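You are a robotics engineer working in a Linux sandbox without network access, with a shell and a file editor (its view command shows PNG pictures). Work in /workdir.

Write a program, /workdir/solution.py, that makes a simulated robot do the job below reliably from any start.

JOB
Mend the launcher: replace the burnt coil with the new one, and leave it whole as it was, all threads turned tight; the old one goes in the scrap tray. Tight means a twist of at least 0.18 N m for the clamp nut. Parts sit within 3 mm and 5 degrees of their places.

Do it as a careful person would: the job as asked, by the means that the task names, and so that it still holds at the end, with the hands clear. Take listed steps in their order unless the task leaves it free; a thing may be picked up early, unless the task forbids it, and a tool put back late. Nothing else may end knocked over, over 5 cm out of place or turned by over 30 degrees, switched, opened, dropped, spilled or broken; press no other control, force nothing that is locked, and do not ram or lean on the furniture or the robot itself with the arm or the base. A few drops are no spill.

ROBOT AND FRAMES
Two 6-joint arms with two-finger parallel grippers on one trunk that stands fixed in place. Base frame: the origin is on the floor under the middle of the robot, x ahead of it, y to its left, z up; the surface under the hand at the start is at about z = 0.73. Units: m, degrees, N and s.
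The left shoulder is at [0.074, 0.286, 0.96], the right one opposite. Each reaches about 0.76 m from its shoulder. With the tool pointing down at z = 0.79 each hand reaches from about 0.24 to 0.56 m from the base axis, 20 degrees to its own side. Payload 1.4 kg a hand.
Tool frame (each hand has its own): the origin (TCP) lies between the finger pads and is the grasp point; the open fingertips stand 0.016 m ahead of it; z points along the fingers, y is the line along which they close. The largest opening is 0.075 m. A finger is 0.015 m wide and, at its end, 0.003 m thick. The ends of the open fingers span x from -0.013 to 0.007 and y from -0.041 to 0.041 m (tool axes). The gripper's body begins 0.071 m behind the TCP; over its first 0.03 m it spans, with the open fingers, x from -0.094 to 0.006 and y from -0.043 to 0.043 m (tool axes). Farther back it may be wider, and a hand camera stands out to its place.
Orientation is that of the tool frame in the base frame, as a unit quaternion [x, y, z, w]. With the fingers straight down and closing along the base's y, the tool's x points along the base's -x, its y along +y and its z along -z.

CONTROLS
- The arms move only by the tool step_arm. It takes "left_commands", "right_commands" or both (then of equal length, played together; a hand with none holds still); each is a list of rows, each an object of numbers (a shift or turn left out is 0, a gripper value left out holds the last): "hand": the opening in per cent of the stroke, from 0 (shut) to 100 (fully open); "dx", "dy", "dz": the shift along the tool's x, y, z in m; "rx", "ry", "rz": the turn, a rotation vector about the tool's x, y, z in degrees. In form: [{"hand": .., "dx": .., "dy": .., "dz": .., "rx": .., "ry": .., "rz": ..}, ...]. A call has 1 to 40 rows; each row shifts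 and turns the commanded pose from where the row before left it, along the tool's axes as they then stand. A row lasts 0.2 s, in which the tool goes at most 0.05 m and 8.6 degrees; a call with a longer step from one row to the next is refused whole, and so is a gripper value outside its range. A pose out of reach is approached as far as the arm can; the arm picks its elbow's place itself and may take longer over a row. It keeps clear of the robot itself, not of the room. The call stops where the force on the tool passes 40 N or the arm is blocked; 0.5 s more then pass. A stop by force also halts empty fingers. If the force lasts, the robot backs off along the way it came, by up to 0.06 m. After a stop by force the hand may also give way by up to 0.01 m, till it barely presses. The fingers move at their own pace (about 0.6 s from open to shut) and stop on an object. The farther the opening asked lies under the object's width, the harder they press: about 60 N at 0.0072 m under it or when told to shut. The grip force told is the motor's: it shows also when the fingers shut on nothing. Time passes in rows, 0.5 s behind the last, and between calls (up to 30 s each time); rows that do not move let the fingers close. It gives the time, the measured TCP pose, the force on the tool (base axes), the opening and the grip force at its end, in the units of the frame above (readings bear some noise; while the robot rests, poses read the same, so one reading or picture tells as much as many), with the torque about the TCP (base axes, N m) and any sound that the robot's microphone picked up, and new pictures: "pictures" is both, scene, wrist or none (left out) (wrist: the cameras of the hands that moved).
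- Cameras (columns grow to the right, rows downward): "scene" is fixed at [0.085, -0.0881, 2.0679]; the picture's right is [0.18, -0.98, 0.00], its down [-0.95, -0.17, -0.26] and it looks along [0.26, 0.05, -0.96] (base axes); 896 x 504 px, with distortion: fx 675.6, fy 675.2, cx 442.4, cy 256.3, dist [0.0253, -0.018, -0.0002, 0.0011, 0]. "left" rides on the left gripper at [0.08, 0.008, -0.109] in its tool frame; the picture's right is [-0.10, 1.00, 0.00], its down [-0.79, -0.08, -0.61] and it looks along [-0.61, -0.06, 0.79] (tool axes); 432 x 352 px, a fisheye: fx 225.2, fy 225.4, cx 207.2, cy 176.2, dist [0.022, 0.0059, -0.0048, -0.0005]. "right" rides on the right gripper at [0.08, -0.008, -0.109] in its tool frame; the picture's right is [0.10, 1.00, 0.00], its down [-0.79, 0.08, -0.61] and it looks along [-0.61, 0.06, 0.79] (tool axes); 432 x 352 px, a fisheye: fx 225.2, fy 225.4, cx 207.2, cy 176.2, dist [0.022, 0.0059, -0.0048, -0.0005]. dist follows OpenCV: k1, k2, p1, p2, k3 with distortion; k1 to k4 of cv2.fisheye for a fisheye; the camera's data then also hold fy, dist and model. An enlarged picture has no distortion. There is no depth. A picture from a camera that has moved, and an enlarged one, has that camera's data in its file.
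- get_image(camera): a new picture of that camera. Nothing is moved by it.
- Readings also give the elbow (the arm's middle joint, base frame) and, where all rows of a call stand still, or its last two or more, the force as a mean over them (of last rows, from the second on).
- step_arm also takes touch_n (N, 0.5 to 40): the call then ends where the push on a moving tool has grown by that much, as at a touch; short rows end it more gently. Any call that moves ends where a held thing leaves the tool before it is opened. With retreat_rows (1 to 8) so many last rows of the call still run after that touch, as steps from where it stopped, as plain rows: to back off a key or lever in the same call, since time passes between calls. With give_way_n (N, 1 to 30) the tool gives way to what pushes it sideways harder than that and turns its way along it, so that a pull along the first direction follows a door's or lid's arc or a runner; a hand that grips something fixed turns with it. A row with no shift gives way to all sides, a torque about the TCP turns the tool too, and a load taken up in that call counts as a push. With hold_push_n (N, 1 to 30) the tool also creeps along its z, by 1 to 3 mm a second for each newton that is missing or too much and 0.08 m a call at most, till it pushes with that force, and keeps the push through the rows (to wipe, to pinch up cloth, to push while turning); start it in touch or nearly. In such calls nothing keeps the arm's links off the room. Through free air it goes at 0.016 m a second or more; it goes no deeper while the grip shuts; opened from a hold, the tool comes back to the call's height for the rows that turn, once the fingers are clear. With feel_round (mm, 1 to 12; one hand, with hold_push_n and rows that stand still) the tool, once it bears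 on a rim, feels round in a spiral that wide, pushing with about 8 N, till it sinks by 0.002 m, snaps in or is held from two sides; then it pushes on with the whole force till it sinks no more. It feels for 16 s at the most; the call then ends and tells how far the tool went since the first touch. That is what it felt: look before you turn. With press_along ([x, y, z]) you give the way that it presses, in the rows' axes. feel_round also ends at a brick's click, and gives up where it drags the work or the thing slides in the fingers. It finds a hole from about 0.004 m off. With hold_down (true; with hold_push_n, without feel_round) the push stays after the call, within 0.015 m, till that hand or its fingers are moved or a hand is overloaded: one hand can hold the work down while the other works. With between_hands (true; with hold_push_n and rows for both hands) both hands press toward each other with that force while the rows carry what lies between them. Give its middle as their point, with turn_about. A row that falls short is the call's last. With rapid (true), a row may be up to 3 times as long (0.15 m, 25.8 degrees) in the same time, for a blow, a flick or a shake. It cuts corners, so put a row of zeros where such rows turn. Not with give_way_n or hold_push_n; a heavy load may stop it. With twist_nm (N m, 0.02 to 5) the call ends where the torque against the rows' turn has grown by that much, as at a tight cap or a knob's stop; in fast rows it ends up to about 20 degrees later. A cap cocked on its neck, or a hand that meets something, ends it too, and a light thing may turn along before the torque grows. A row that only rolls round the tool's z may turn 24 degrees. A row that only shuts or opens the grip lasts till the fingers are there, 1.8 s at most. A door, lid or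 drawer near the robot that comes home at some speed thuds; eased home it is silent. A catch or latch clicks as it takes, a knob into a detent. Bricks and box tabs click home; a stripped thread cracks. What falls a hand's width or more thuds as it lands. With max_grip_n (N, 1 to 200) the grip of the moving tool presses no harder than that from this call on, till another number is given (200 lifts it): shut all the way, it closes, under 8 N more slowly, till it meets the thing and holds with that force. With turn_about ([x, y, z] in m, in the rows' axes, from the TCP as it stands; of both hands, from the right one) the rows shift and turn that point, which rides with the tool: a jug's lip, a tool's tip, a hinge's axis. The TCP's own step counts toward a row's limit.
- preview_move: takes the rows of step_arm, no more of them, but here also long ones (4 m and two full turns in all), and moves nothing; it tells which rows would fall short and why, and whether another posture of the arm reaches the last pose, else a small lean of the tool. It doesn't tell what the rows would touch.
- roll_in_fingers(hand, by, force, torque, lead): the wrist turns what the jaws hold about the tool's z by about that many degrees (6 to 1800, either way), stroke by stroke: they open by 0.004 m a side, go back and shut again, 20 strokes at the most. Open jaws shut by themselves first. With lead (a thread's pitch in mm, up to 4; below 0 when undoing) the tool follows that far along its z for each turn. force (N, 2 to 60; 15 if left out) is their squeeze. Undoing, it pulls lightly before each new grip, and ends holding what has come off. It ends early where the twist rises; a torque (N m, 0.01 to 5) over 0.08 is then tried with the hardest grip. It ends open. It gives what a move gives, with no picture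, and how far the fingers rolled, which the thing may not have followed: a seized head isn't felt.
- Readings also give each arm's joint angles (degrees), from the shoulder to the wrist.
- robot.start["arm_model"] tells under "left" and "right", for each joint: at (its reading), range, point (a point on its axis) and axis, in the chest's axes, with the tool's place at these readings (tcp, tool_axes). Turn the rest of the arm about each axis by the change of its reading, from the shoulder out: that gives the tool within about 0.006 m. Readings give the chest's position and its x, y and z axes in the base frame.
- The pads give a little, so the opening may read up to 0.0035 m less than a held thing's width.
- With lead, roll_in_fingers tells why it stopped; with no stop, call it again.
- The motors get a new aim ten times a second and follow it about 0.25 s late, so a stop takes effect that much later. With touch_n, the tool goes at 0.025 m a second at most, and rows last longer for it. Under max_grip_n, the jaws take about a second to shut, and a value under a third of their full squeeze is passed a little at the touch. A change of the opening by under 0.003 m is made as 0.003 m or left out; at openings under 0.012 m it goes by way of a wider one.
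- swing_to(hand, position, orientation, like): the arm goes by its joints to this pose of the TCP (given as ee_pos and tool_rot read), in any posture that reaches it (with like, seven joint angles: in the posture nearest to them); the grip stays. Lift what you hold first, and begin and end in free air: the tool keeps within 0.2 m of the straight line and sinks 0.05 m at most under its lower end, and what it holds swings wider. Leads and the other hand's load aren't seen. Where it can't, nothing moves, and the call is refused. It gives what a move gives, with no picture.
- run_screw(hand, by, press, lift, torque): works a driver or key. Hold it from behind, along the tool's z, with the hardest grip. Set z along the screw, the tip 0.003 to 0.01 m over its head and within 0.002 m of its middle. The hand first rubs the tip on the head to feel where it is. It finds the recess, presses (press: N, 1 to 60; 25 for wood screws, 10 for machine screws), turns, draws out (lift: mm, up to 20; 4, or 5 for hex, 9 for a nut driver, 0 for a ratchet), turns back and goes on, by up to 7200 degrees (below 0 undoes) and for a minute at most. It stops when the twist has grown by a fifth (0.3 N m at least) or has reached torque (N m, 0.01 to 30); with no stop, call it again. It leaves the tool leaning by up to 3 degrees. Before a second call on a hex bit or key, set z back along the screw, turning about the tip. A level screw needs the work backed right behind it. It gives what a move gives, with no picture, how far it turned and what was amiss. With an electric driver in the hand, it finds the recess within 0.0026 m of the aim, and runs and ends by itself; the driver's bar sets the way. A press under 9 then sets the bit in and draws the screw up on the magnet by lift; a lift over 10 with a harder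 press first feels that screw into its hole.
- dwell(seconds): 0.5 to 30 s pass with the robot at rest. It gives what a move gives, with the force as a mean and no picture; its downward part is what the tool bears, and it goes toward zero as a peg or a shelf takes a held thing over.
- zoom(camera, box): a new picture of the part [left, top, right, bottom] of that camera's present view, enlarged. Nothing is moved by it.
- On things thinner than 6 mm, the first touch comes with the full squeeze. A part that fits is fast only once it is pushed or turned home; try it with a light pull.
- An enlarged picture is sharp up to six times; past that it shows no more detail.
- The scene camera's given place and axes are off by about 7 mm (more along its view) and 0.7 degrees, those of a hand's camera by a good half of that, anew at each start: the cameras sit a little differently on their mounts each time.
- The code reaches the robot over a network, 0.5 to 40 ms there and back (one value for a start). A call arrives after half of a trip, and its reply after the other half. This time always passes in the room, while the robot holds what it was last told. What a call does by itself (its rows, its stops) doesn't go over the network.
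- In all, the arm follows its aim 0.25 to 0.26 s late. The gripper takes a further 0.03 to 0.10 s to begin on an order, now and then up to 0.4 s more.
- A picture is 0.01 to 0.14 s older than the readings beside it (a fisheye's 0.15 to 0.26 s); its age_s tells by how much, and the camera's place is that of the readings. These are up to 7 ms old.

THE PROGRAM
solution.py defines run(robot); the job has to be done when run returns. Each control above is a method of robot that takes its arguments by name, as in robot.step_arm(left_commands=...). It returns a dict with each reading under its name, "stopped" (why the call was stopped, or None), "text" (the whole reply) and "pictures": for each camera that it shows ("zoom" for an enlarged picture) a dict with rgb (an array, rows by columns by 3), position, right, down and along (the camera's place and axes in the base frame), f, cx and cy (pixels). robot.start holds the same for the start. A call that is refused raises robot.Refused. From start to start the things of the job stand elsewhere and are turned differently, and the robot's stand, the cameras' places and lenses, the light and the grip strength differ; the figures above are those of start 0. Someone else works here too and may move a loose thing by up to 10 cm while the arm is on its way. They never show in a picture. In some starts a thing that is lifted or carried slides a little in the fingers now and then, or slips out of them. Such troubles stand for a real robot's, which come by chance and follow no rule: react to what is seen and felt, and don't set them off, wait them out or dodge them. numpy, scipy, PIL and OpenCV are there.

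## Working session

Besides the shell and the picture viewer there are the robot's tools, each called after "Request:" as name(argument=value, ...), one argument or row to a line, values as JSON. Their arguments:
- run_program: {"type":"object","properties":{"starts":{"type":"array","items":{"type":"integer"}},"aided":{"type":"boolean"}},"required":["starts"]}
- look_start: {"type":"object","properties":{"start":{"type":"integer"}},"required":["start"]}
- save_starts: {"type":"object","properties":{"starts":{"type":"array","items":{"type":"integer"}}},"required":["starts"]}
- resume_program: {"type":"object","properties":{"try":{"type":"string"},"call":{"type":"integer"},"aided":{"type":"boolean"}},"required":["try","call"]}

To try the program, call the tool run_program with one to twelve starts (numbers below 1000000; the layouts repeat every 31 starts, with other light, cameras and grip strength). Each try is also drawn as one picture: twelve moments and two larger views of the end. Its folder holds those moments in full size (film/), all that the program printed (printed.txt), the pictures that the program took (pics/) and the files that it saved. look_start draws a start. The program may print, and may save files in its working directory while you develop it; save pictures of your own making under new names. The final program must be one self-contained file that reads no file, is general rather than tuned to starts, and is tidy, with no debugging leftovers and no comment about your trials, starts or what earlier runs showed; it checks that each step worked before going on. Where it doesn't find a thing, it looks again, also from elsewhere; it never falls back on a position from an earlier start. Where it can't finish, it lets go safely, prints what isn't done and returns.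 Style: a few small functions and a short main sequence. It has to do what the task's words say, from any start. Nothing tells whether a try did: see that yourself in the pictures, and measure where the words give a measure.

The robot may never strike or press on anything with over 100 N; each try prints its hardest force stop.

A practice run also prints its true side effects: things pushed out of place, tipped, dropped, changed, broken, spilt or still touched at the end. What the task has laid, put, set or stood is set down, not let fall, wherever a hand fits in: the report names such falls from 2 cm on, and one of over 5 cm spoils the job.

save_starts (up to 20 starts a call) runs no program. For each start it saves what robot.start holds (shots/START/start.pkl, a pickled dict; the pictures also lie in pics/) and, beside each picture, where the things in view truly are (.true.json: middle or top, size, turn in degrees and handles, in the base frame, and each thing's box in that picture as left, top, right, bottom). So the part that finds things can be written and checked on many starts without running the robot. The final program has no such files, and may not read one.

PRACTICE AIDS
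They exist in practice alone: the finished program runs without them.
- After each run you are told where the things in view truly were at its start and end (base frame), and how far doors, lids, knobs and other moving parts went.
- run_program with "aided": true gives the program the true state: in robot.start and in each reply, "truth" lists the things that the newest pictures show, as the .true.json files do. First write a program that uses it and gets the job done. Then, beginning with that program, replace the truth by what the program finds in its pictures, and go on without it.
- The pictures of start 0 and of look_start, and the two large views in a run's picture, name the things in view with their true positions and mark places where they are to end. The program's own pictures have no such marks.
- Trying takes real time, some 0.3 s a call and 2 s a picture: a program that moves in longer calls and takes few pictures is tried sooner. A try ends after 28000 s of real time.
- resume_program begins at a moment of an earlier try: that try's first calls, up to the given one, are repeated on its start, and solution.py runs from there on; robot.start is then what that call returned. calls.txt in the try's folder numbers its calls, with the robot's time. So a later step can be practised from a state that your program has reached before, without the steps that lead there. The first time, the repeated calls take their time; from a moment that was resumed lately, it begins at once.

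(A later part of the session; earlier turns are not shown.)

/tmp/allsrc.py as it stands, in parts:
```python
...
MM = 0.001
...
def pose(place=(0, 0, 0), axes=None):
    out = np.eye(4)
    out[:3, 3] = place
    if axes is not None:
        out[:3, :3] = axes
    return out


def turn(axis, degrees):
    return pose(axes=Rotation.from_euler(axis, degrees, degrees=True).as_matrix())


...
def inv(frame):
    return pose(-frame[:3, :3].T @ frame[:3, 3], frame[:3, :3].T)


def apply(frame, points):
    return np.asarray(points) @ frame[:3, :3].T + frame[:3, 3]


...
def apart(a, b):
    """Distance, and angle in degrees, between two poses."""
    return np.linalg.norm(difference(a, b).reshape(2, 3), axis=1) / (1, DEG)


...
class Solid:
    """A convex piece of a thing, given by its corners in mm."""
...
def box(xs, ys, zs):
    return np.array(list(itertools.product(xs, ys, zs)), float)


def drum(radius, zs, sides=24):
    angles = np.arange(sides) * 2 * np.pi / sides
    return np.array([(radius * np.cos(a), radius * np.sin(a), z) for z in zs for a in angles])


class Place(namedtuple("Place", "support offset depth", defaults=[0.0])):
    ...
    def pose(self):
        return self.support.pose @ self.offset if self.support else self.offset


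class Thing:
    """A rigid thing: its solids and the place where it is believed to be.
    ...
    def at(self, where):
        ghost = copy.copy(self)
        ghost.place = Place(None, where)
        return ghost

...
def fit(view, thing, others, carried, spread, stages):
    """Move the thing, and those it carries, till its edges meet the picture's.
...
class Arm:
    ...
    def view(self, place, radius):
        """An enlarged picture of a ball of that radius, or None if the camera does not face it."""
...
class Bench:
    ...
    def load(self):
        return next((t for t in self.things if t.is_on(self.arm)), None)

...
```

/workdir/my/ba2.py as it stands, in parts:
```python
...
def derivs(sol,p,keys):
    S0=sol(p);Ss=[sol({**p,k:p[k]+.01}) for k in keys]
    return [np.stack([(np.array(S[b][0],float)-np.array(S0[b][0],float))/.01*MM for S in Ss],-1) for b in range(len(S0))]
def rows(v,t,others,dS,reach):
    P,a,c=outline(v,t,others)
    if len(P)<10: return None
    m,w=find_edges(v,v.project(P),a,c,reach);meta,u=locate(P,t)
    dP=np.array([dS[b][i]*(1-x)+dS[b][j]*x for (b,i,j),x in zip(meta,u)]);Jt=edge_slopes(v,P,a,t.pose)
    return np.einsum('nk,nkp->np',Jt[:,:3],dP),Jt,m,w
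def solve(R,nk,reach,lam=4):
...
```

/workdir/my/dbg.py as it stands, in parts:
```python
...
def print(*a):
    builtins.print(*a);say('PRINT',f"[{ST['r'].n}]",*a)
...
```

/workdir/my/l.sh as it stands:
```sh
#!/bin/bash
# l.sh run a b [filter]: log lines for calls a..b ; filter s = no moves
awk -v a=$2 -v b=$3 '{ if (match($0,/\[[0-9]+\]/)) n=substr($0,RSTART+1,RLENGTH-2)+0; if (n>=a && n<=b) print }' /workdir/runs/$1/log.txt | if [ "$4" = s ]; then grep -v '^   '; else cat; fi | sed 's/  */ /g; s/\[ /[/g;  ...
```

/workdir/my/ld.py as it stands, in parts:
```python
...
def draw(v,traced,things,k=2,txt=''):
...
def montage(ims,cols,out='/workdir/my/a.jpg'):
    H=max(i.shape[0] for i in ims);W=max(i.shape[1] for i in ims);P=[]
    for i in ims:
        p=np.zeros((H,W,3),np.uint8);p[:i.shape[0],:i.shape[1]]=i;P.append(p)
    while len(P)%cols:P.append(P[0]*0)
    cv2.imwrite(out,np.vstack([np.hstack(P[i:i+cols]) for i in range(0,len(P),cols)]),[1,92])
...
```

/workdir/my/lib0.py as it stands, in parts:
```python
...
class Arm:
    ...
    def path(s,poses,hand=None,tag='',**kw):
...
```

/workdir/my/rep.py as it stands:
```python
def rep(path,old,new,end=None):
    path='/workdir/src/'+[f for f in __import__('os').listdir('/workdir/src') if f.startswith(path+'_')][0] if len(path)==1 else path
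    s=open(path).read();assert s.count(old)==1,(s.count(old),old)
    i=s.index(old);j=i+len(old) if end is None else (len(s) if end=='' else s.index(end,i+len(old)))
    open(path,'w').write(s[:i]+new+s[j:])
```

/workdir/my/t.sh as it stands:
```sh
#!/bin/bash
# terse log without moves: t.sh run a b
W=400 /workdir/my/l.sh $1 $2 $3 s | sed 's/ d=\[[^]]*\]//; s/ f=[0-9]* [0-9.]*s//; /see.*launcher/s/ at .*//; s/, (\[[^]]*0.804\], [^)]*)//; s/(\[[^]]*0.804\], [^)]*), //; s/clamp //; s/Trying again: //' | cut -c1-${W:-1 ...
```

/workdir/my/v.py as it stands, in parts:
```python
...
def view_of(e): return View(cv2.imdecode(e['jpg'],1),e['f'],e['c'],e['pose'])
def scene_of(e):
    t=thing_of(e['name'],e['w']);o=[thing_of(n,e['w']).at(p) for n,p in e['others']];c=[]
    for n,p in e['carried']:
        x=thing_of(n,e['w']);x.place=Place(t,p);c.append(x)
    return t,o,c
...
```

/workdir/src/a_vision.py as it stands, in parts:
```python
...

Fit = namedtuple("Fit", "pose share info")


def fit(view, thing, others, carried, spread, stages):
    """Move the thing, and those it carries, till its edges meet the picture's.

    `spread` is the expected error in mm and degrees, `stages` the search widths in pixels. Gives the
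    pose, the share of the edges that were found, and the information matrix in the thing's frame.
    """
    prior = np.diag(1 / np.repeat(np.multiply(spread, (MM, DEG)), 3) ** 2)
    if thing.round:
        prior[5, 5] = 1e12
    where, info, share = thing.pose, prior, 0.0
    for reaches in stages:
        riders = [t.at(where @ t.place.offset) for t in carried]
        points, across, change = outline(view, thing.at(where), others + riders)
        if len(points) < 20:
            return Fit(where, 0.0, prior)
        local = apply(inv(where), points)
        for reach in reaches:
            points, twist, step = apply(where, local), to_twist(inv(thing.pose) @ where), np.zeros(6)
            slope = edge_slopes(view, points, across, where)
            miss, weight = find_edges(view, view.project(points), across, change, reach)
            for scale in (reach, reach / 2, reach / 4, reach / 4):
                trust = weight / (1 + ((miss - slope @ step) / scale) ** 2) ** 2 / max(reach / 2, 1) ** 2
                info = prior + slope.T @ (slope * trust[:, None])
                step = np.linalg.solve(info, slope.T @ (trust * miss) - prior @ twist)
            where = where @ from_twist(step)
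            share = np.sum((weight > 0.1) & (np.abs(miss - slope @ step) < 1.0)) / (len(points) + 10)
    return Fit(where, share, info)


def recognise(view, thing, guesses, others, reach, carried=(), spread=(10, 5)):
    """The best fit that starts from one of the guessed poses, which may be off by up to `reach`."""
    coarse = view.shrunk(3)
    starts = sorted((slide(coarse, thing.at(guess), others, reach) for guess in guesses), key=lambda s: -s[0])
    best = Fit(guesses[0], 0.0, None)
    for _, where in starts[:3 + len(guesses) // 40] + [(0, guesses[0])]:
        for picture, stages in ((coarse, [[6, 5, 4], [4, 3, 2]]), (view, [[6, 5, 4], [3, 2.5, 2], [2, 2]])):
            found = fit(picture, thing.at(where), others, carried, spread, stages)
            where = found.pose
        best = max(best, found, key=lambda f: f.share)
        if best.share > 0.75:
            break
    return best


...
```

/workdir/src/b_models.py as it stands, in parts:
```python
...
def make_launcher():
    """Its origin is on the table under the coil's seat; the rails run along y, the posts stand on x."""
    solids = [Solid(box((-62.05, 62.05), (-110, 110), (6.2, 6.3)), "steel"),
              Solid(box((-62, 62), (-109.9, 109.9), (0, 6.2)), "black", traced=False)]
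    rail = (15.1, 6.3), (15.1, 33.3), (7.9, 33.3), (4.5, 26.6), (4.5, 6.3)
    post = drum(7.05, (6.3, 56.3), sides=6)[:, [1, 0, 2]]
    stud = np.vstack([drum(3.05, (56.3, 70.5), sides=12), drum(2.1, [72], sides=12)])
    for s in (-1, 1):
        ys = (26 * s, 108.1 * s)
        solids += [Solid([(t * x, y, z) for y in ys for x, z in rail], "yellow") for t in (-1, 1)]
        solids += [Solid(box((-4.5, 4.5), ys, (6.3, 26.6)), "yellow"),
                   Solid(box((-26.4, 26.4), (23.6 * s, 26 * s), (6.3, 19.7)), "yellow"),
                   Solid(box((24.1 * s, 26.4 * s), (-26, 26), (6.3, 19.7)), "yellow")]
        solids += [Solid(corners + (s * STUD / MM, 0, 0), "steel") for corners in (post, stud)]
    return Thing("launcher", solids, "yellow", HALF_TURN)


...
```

```bash
cd /workdir/my; python3 - <<'E'
import sys;sys.path.insert(0,'/workdir/my')
from rep import rep
rep('a','''        if best.share > 0.75:
            break
    return best
''','''        if best.share > 0.85:
            break
    for farther in (-0.012, 0.012, -0.025, 0.025):
        where = pose((apply(best.pose, thing.middle) - view.pose[:3, 3]) * farther) @ best.pose
        best = max(best, fit(view, thing.at(where), others, carried, spread, FINE[1:]), key=lambda f: f.share)
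    return best
''')
rep('a','''        for picture, stages in ((coarse, [[6, 5, 4], [4, 3, 2]]), (view, [[6, 5, 4], [3, 2.5, 2], [2, 2]])):
            found = fit(picture, thing.at(where), others, carried, spread, stages)
            where = found.pose
        best = max(best, found, key=lambda f: f.share)
''','''        where = fit(coarse, thing.at(where), others, carried, spread, ROUGH).pose
        best = max(best, fit(view, thing.at(where), others, carried, spread, FINE), key=lambda f: f.share)
''')
rep('a','''Fit = namedtuple("Fit", "pose share info")
''','''Fit = namedtuple("Fit", "pose share info")
ROUGH, FINE = [[6, 5, 4], [4, 3, 2]], [[6, 5, 4], [3, 2.5, 2], [2, 2]]
''')
rep('b','''    solids = [Solid(box((-62.05, 62.05), (-110, 110), (6.2, 6.3)), "steel"),
              Solid(box(''','''    top = np.vstack([box((-62.05, 62.05), (-110, 110), [6.3]), box((-61, 61), (-109, 109), [6.2])])
    solids = [Solid(top, "steel"), Solid(box(''')
E
cat ba2.py | head -60; cat reg.py
```

```text
from v import *
def locate(P,t):
    A=[];meta=[]
    for b,s in enumerate(t.solids):
        if s.traced: A.append(apply(t.pose,s.corners[s.ends]));meta+=[(b,i,j) for i,j in s.ends]
    A=np.vstack(A);d=A[:,1]-A[:,0]
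    u=np.clip(np.einsum('nek,ek->ne',P[:,None]-A[:,0],d)/np.sum(d*d,1),0,1)
    k=np.linalg.norm(A[:,0]+u[...,None]*d-P[:,None],axis=2).argmin(1)
    return np.array(meta)[k],u[np.arange(len(P)),k]
def derivs(sol,p,keys):
    S0=sol(p);Ss=[sol({**p,k:p[k]+.01}) for k in keys]
    return [np.stack([(np.array(S[b][0],float)-np.array(S0[b][0],float))/.01*MM for S in Ss],-1) for b in range(len(S0))]
def rows(v,t,others,dS,reach):
    P,a,c=outline(v,t,others)
    if len(P)<10: return None
    m,w=find_edges(v,v.project(P),a,c,reach);meta,u=locate(P,t)
    dP=np.array([dS[b][i]*(1-x)+dS[b][j]*x for (b,i,j),x in zip(meta,u)]);Jt=edge_slopes(v,P,a,t.pose)
    return np.einsum('nk,nkp->np',Jt[:,:3],dP),Jt,m,w
def solve(R,nk,reach,lam=4):
    dp=np.zeros(nk);ds=[np.zeros(6) for r in R]
    for sc in (reach,reach/2,reach/3,reach/3):
        H=np.eye(nk)*lam;g=np.zeros(nk);K=[]
        for r,d in zip(R,ds):
            Jp,Jt,m,w=r[:4];W=w/(1+((m-Jp@dp-Jt@d)/sc)**2)**2
            A=np.linalg.inv(Jt.T@(Jt*W[:,None])+np.eye(6)*1e3);B=Jp.T@(Jt*W[:,None])
            H+=Jp.T@(Jp*W[:,None])-B@A@B.T;g+=Jp.T@(W*m)-B@A@Jt.T@(W*m);K.append((A,W))
        dp=np.linalg.solve(H,g);ds=[A@r[1].T@(W*(r[2]-r[0]@dp)) for r,(A,W) in zip(R,K)]
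    return dp,ds
# replays all logged fits with the present sources; prints share stats and fits that changed
from v import *
from collections import defaultdict
from multiprocessing import Pool
def job(r):
    out=[]
    for e in load(r):
        if e['kind']!='see' or os.environ.get('ONLY',e['name'])!=e['name']: continue
        if e['name']=='launcher' and e['n']%3 and e['found'][1]>.8: continue
        t,o,c=scene_of(e);f=recognise(view_of(e),t,e['guesses'],o,e['reach'],c,**e['k'])
        same=t.fits(f.pose,e['found'][0],1.5*MM,3) if t.likes else True
        out.append((r,e['n'],e['name'],e['held'],e['found'][1],f.share,same,mmdeg(difference(f.pose,e['found'][0])),mmdeg(difference(f.pose,e['guesses'][0]))))
    return out
S=defaultdict(list)
for out in Pool(2).map(job,[os.path.basename(d) for a in sys.argv[1:] for d in sorted(glob.glob('/workdir/runs/'+a))]):
    for r,n,name,held,a,b,same,d,g in out:
        S[name,held].append((a,b))
        if (not same and max(a,b)>.45 and name!='launcher') or .3<b<.62: print(r,n,name,'H'*held,f'{a:.2f}->{b:.2f}',d,'from guess',g)
for k,v in S.items():
    v=np.array(v);g=v[v[:,1]>.5];print(k,len(v),'old',np.percentile(g[:,0],[0,10,50]),'new',np.percentile(g[:,1],[0,10,50]),'failed max',v[v[:,1]<=.5,1].max(initial=0).round(2))
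```

```bash
cd /workdir/my; cat > ba_n2.py <<'E'
from ba2 import *
def sol(p):
    return [(np.vstack([drum(p['rb'],[p['zb']]),drum(14,(p['z0'],p['z1'])),drum(p['rt'],[9])]),'black'),
            (np.vstack([drum(p['re'],[p['ze']]),drum(p['rn'],(p['zc'],p['zb']))]),'brass'),
            (drum(p['rh'],(p['ze']-.02,9.02),sides=16),'hole')]
def mk(p): return Thing('clamp nut',[Solid(*s) for s in sol(p)],'dark',[turn("z",a) for a in range(0,360,15)])
p=dict(rb=13.2,zb=-3.8,z0=-2.6,z1=7.9,rt=13.17,re=8.5,ze=-9,rn=9,zc=-8.5,rh=3.35);keys=list(p)
E=[]
for d in sorted(glob.glob('/workdir/runs/026*')):
    last=None;k=0
    for e in load(os.path.basename(d)):
        if e['name']=='clamp nut' and e['found'][1]>.5 and not ('65' in d and e['n']>220):
            P=inv(e['pose'])@e['found'][0];tip=e['found'][0][2,2]<.9;k+=1
            if (tip and (last is None or np.abs(P[:3,2]-last).max()>.08)) or k%14==0: E.append([view_of(e),e['found'][0],scene_of(e)[1],tip,e['found'][1]]);last=P[:3,2]
print(len(E),sum(e[3] for e in E))
for it,reach in enumerate((4,3,3,2,2,2)):
    t=mk(p);dS=derivs(sol,p,keys);sh=[]
    for e in E: f=fit(e[0],t.at(e[1]),e[2],(),(10,5),FINE if it<2 else FINE[1:]);e[1]=f.pose;sh.append(f.share)
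    R=[r for r in (rows(e[0],t.at(e[1]),e[2],dS,reach) for e in E) if r];dp,_=solve(R,len(keys),reach)
    sh=np.array(sh);tip=np.array([e[3] for e in E]);print({k:round(float(v),2) for k,v in p.items()},np.percentile(sh[tip],[0,10,50]),np.percentile(sh[~tip],[0,10,50]))
    p={k:p[k]+d for k,d in zip(keys,dp)}
o=np.array([e[4] for e in E]);print('old',np.percentile(o[tip],[0,10,50]),np.percentile(o[~tip],[0,10,50]))
montage([draw(E[i][0],[g],[g]+E[i][2],1,f'{sh[i]:.2f}') for i in np.argsort(sh)[:8] for g in [t.at(E[i][1])]],4)
E
python3 ba_n2.py
```

```text
51 41
{'rb': 13.2, 'zb': -3.8, 'z0': -2.6, 'z1': 7.9, 'rt': 13.17, 're': 8.5, 'ze': -9.0, 'rn': 9.0, 'zc': -8.5, 'rh': 3.35} [0.5  0.56 0.66] [0.73 0.75 0.83]
{'rb': 13.45, 'zb': -3.85, 'z0': -2.91, 'z1': 8.07, 'rt': 13.32, 're': 9.18, 'ze': -8.66, 'rn': 9.06, 'zc': -8.73, 'rh': 3.28} [0.52 0.58 0.69] [0.72 0.74 0.81]
{'rb': 13.48, 'zb': -3.84, 'z0': -2.93, 'z1': 7.93, 'rt': 13.26, 're': 9.17, 'ze': -8.6, 'rn': 8.82, 'zc': -8.85, 'rh': 3.38} [0.56 0.59 0.73] [0.76 0.77 0.85]
{'rb': 13.46, 'zb': -3.83, 'z0': -2.9, 'z1': 7.88, 'rt': 13.24, 're': 9.21, 'ze': -8.48, 'rn': 8.69, 'zc': -8.94, 'rh': 3.38} [0.52 0.58 0.72] [0.77 0.8  0.85]
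{'rb': 13.46, 'zb': -3.83, 'z0': -2.89, 'z1': 7.87, 'rt': 13.24, 're': 9.23, 'ze': -8.41, 'rn': 8.65, 'zc': -8.96, 'rh': 3.38} [0.52 0.6  0.72] [0.81 0.81 0.85]
{'rb': 13.45, 'zb': -3.83, 'z0': -2.87, 'z1': 7.85, 'rt': 13.23, 're': 9.24, 'ze': -8.37, 'rn': 8.63, 'zc': -8.98, 'rh': 3.38} [0.52 0.59 0.73] [0.8  0.81 0.84]
old [0.5  0.53 0.69] [0.76 0.78 0.83]
```

View /workdir/my/a.jpg

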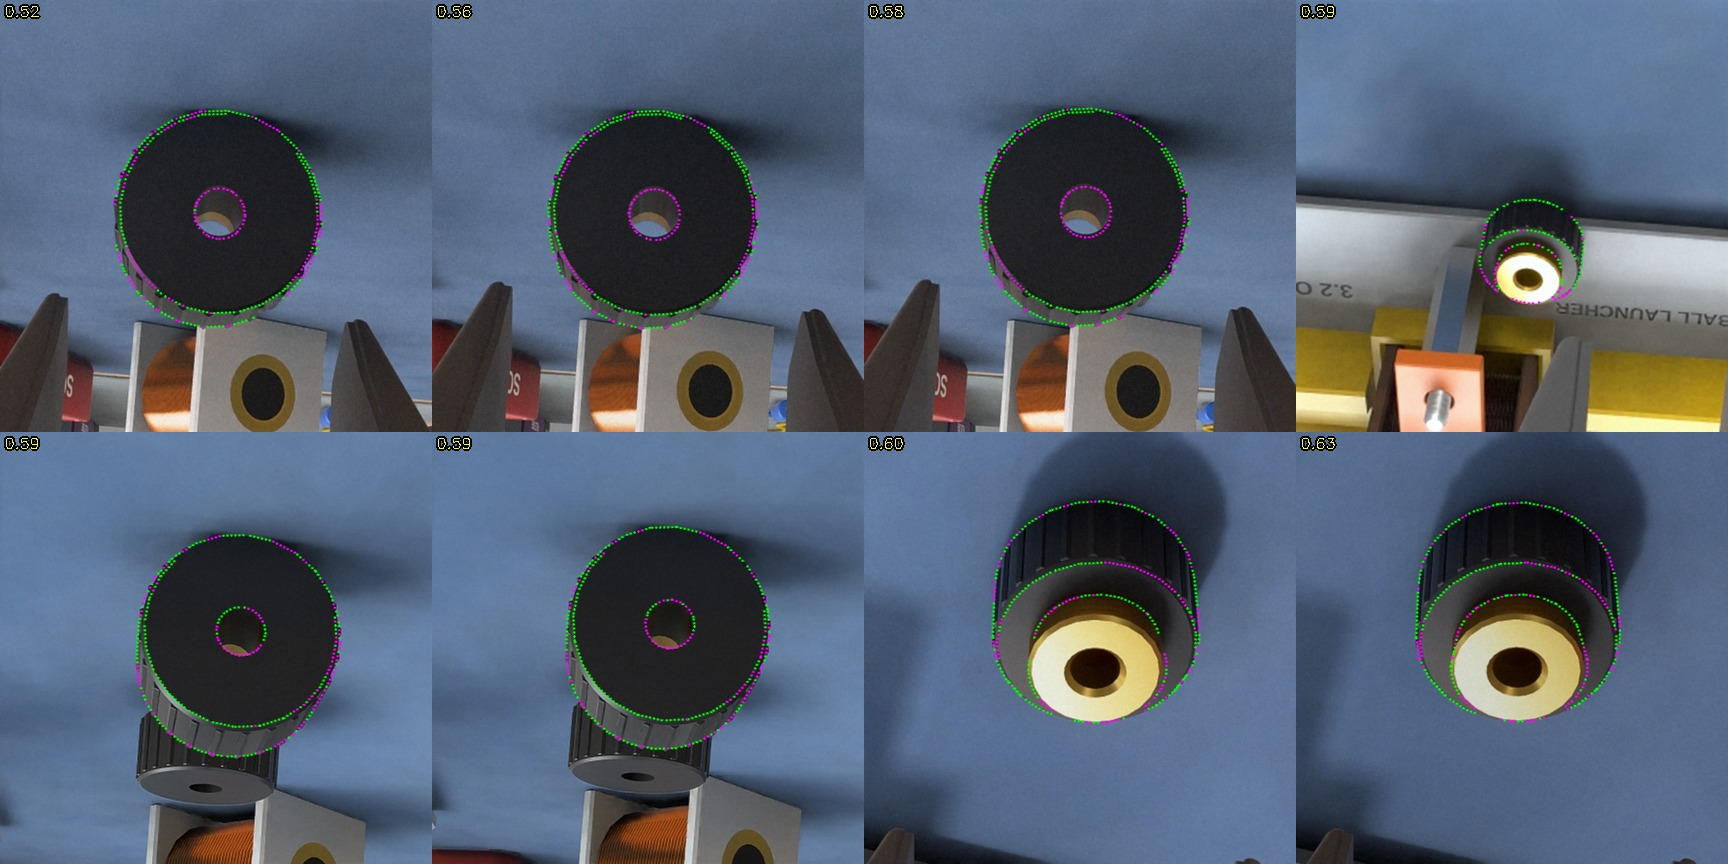

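```bash
cd /workdir/my; python3 - <<'E'
import sys;sys.path.insert(0,'/workdir/my')
from rep import rep
rep('a','''    where, info, share = thing.pose, prior, 0.0
''','''    where, info, share = thing.pose, prior, 0.0
    slack = np.clip(0.25 * MM * view.f / apart(where, view.pose)[0], 1, 2)
''')
rep('a',"(np.abs(miss - slope @ step) < 1.0))","(np.abs(miss - slope @ step) < slack))")
rep('/workdir/my/ba_n2.py',"np.vstack([drum(p['re'],[p['ze']]),drum(p['rn'],(p['zc'],p['zb']))])","drum(p['rn'],(p['ze'],p['zb']))")
rep('/workdir/my/ba_n2.py',"rb=13.2,zb=-3.8,z0=-2.6,z1=7.9,rt=13.17,re=8.5,ze=-9,rn=9,zc=-8.5","rb=13.4,zb=-3.8,z0=-2.9,z1=7.9,rt=13.2,ze=-9,rn=9")
E
python3 ba_n2.py; for s in 68 69; do echo $s; n=$(grep -m1 DROP ../runs/026_start$s/log.txt | sed 's/.*\[\([0-9]*\)\].*/\1/'); ./t.sh 026_start$s $((n+5)) $((n+125)) | grep -v "launcher\|back_off\|wide\|^plan\|^approach\|nut 0.[0-3]" | head -12; done
```

```text
51 41
{'rb': 13.4, 'zb': -3.8, 'z0': -2.9, 'z1': 7.9, 'rt': 13.2, 'ze': -9.0, 'rn': 9.0, 'rh': 3.35} [0.59 0.71 0.77] [0.82 0.85 0.88]
{'rb': 13.54, 'zb': -3.78, 'z0': -3.0, 'z1': 8.04, 'rt': 13.34, 'ze': -8.85, 'rn': 9.04, 'rh': 3.28} [0.56 0.7  0.8 ] [0.85 0.86 0.9 ]
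{'rb': 13.62, 'zb': -3.76, 'z0': -2.98, 'z1': 7.94, 'rt': 13.28, 'ze': -8.75, 'rn': 9.02, 'rh': 3.37} [0.58 0.7  0.8 ] [0.84 0.85 0.9 ]
{'rb': 13.64, 'zb': -3.76, 'z0': -2.88, 'z1': 7.87, 'rt': 13.27, 'ze': -8.74, 'rn': 9.03, 'rh': 3.37} [0.57 0.71 0.81] [0.85 0.85 0.91]
{'rb': 13.65, 'zb': -3.74, 'z0': -2.78, 'z1': 7.83, 'rt': 13.26, 'ze': -8.74, 'rn': 9.04, 'rh': 3.37} [0.56 0.68 0.8 ] [0.84 0.86 0.89]
{'rb': 13.66, 'zb': -3.74, 'z0': -2.65, 'z1': 7.8, 'rt': 13.25, 'ze': -8.74, 'rn': 9.04, 'rh': 3.37} [0.59 0.69 0.8 ] [0.83 0.85 0.9 ]
old [0.5  0.53 0.69] [0.76 0.78 0.83]
68
 see[270] nut 0.42 g=26 at [282.7 -52.3 17.4] h=-166 tilt=93.1 [([0.383, -0.127, 0.741], 54.0, 0), ([0.647, -0.282, 0.744], 172.0, 90)]
 see[272] nut 0.76 g=26 at [648.6 -265.5 17.4] h=-95 tilt=90.0 [([0.383, -0.127, 0.741], 54.0, 0), ([0.647, -0.282, 0.744], 172.0, 90)]
 see[273] nut 0.77 g=1 at [649.5 -265.4 16.6] h=85 tilt=90.0 [([0.383, -0.127, 0.741], 54.0, 0), ([0.647, -0.282, 0.744], 172.0, 90)]
 -> right hold 65 [381. -264. 14.] h=-90 tilt=90.0 19.5s
 see[278] nut 0.70 g=1 at [656.5 -264.3 11.7] h=85 tilt=90.1 [([0.383, -0.127, 0.741], 54.0, 0), ([0.647, -0.282, 0.744], 172.0, 90)]
 see[281] nut 0.68 g=1 at [656.2 -266. 12.] h=84 tilt=90.0 [([0.383, -0.127, 0.741], 54.0, 0), ([0.647, -0.282, 0.744], 172.0, 90)]
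PRINT [287] the fingers met something on their way to the nut.
 see[291] nut 0.71 g=1 at [656.8 -266.1 12.8] h=85 tilt=90.1 [([0.383, -0.127, 0.741], 54.0, 0), ([0.647, -0.282, 0.744], 172.0, 90)]
 see[292] nut 0.67 g=1 at [656.8 -266.1 12.9] h=85 tilt=90.0 [([0.383, -0.127, 0.741], 54.0, 0), ([0.647, -0.282, 0.744], 172.0, 90)]
 -> right hold 47 [381. -264. 14.] h=-90 tilt=90.0 37.0s
 see[297] nut 0.73 g=1 at [656.7 -264.3 12.9] h=85 tilt=90.3 [([0.383, -0.127, 0.741], 54.0, 0), ([0.647, -0.282, 0.744], 172.0, 90)]
 see[300] nut 0.69 g=1 at [656.1 -263.9 11.7] h=85 tilt=90.1 [([0.383, -0.127, 0.741], 54.0, 0), ([0.647, -0.282, 0.744], 172.0, 90)]
69
 see[163] nut 0.83 g=26 at [365.9 -130.2 13.8] h=-101 tilt=90.0 [([0.366, -0.132, 0.745], -13.0, 90)]
 see[164] nut 0.79 g=1 at [366. -130.1 13.6] h=79 tilt=89.9 [([0.366, -0.132, 0.745], -13.0, 90)]
PRINT [164] there is no way to take the nut where it belongs.
 see[168] nut 0.85 g=1 at [366.4 -130.3 12.8] h=79 tilt=89.8 [([0.366, -0.132, 0.745], -13.0, 90)]
 see[169] nut 0.86 g=1 at [366.3 -130.5 13.1] h=79 tilt=89.9 [([0.366, -0.132, 0.745], -13.0, 90)]
PRINT [169] there is no way to take the nut where it belongs.
 see[173] nut 0.84 g=1 at [366.6 -131. 12.8] h=79 tilt=89.7 [([0.366, -0.132, 0.745], -13.0, 90)]
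 see[174] nut 0.86 g=1 at [366.7 -130.7 12.3] h=79 tilt=89.7 [([0.366, -0.132, 0.745], -13.0, 90)]
PRINT [174] there is no way to take the nut where it belongs.
 see[178] nut 0.82 g=1 at [367.4 -130.4 12.] h=79 tilt=89.7 [([0.366, -0.132, 0.745], -13.0, 90)]
 see[179] nut 0.80 g=1 at [367.3 -130.5 12.1] h=79 tilt=89.6 [([0.366, -0.132, 0.745], -13.0, 90)]
PRINT [179] there is no way to take the nut where it belongs.
```

```bash
cd /workdir; ls; wc -l src/*.py
```

```text
my
old
pics
runs
shots
solution.py
src
start0
  477 src/a_vision.py
  104 src/b_models.py
  247 src/c_arm.py
  188 src/d_bench.py
  352 src/e_handling.py
  109 src/f_job.py
 1477 total
```

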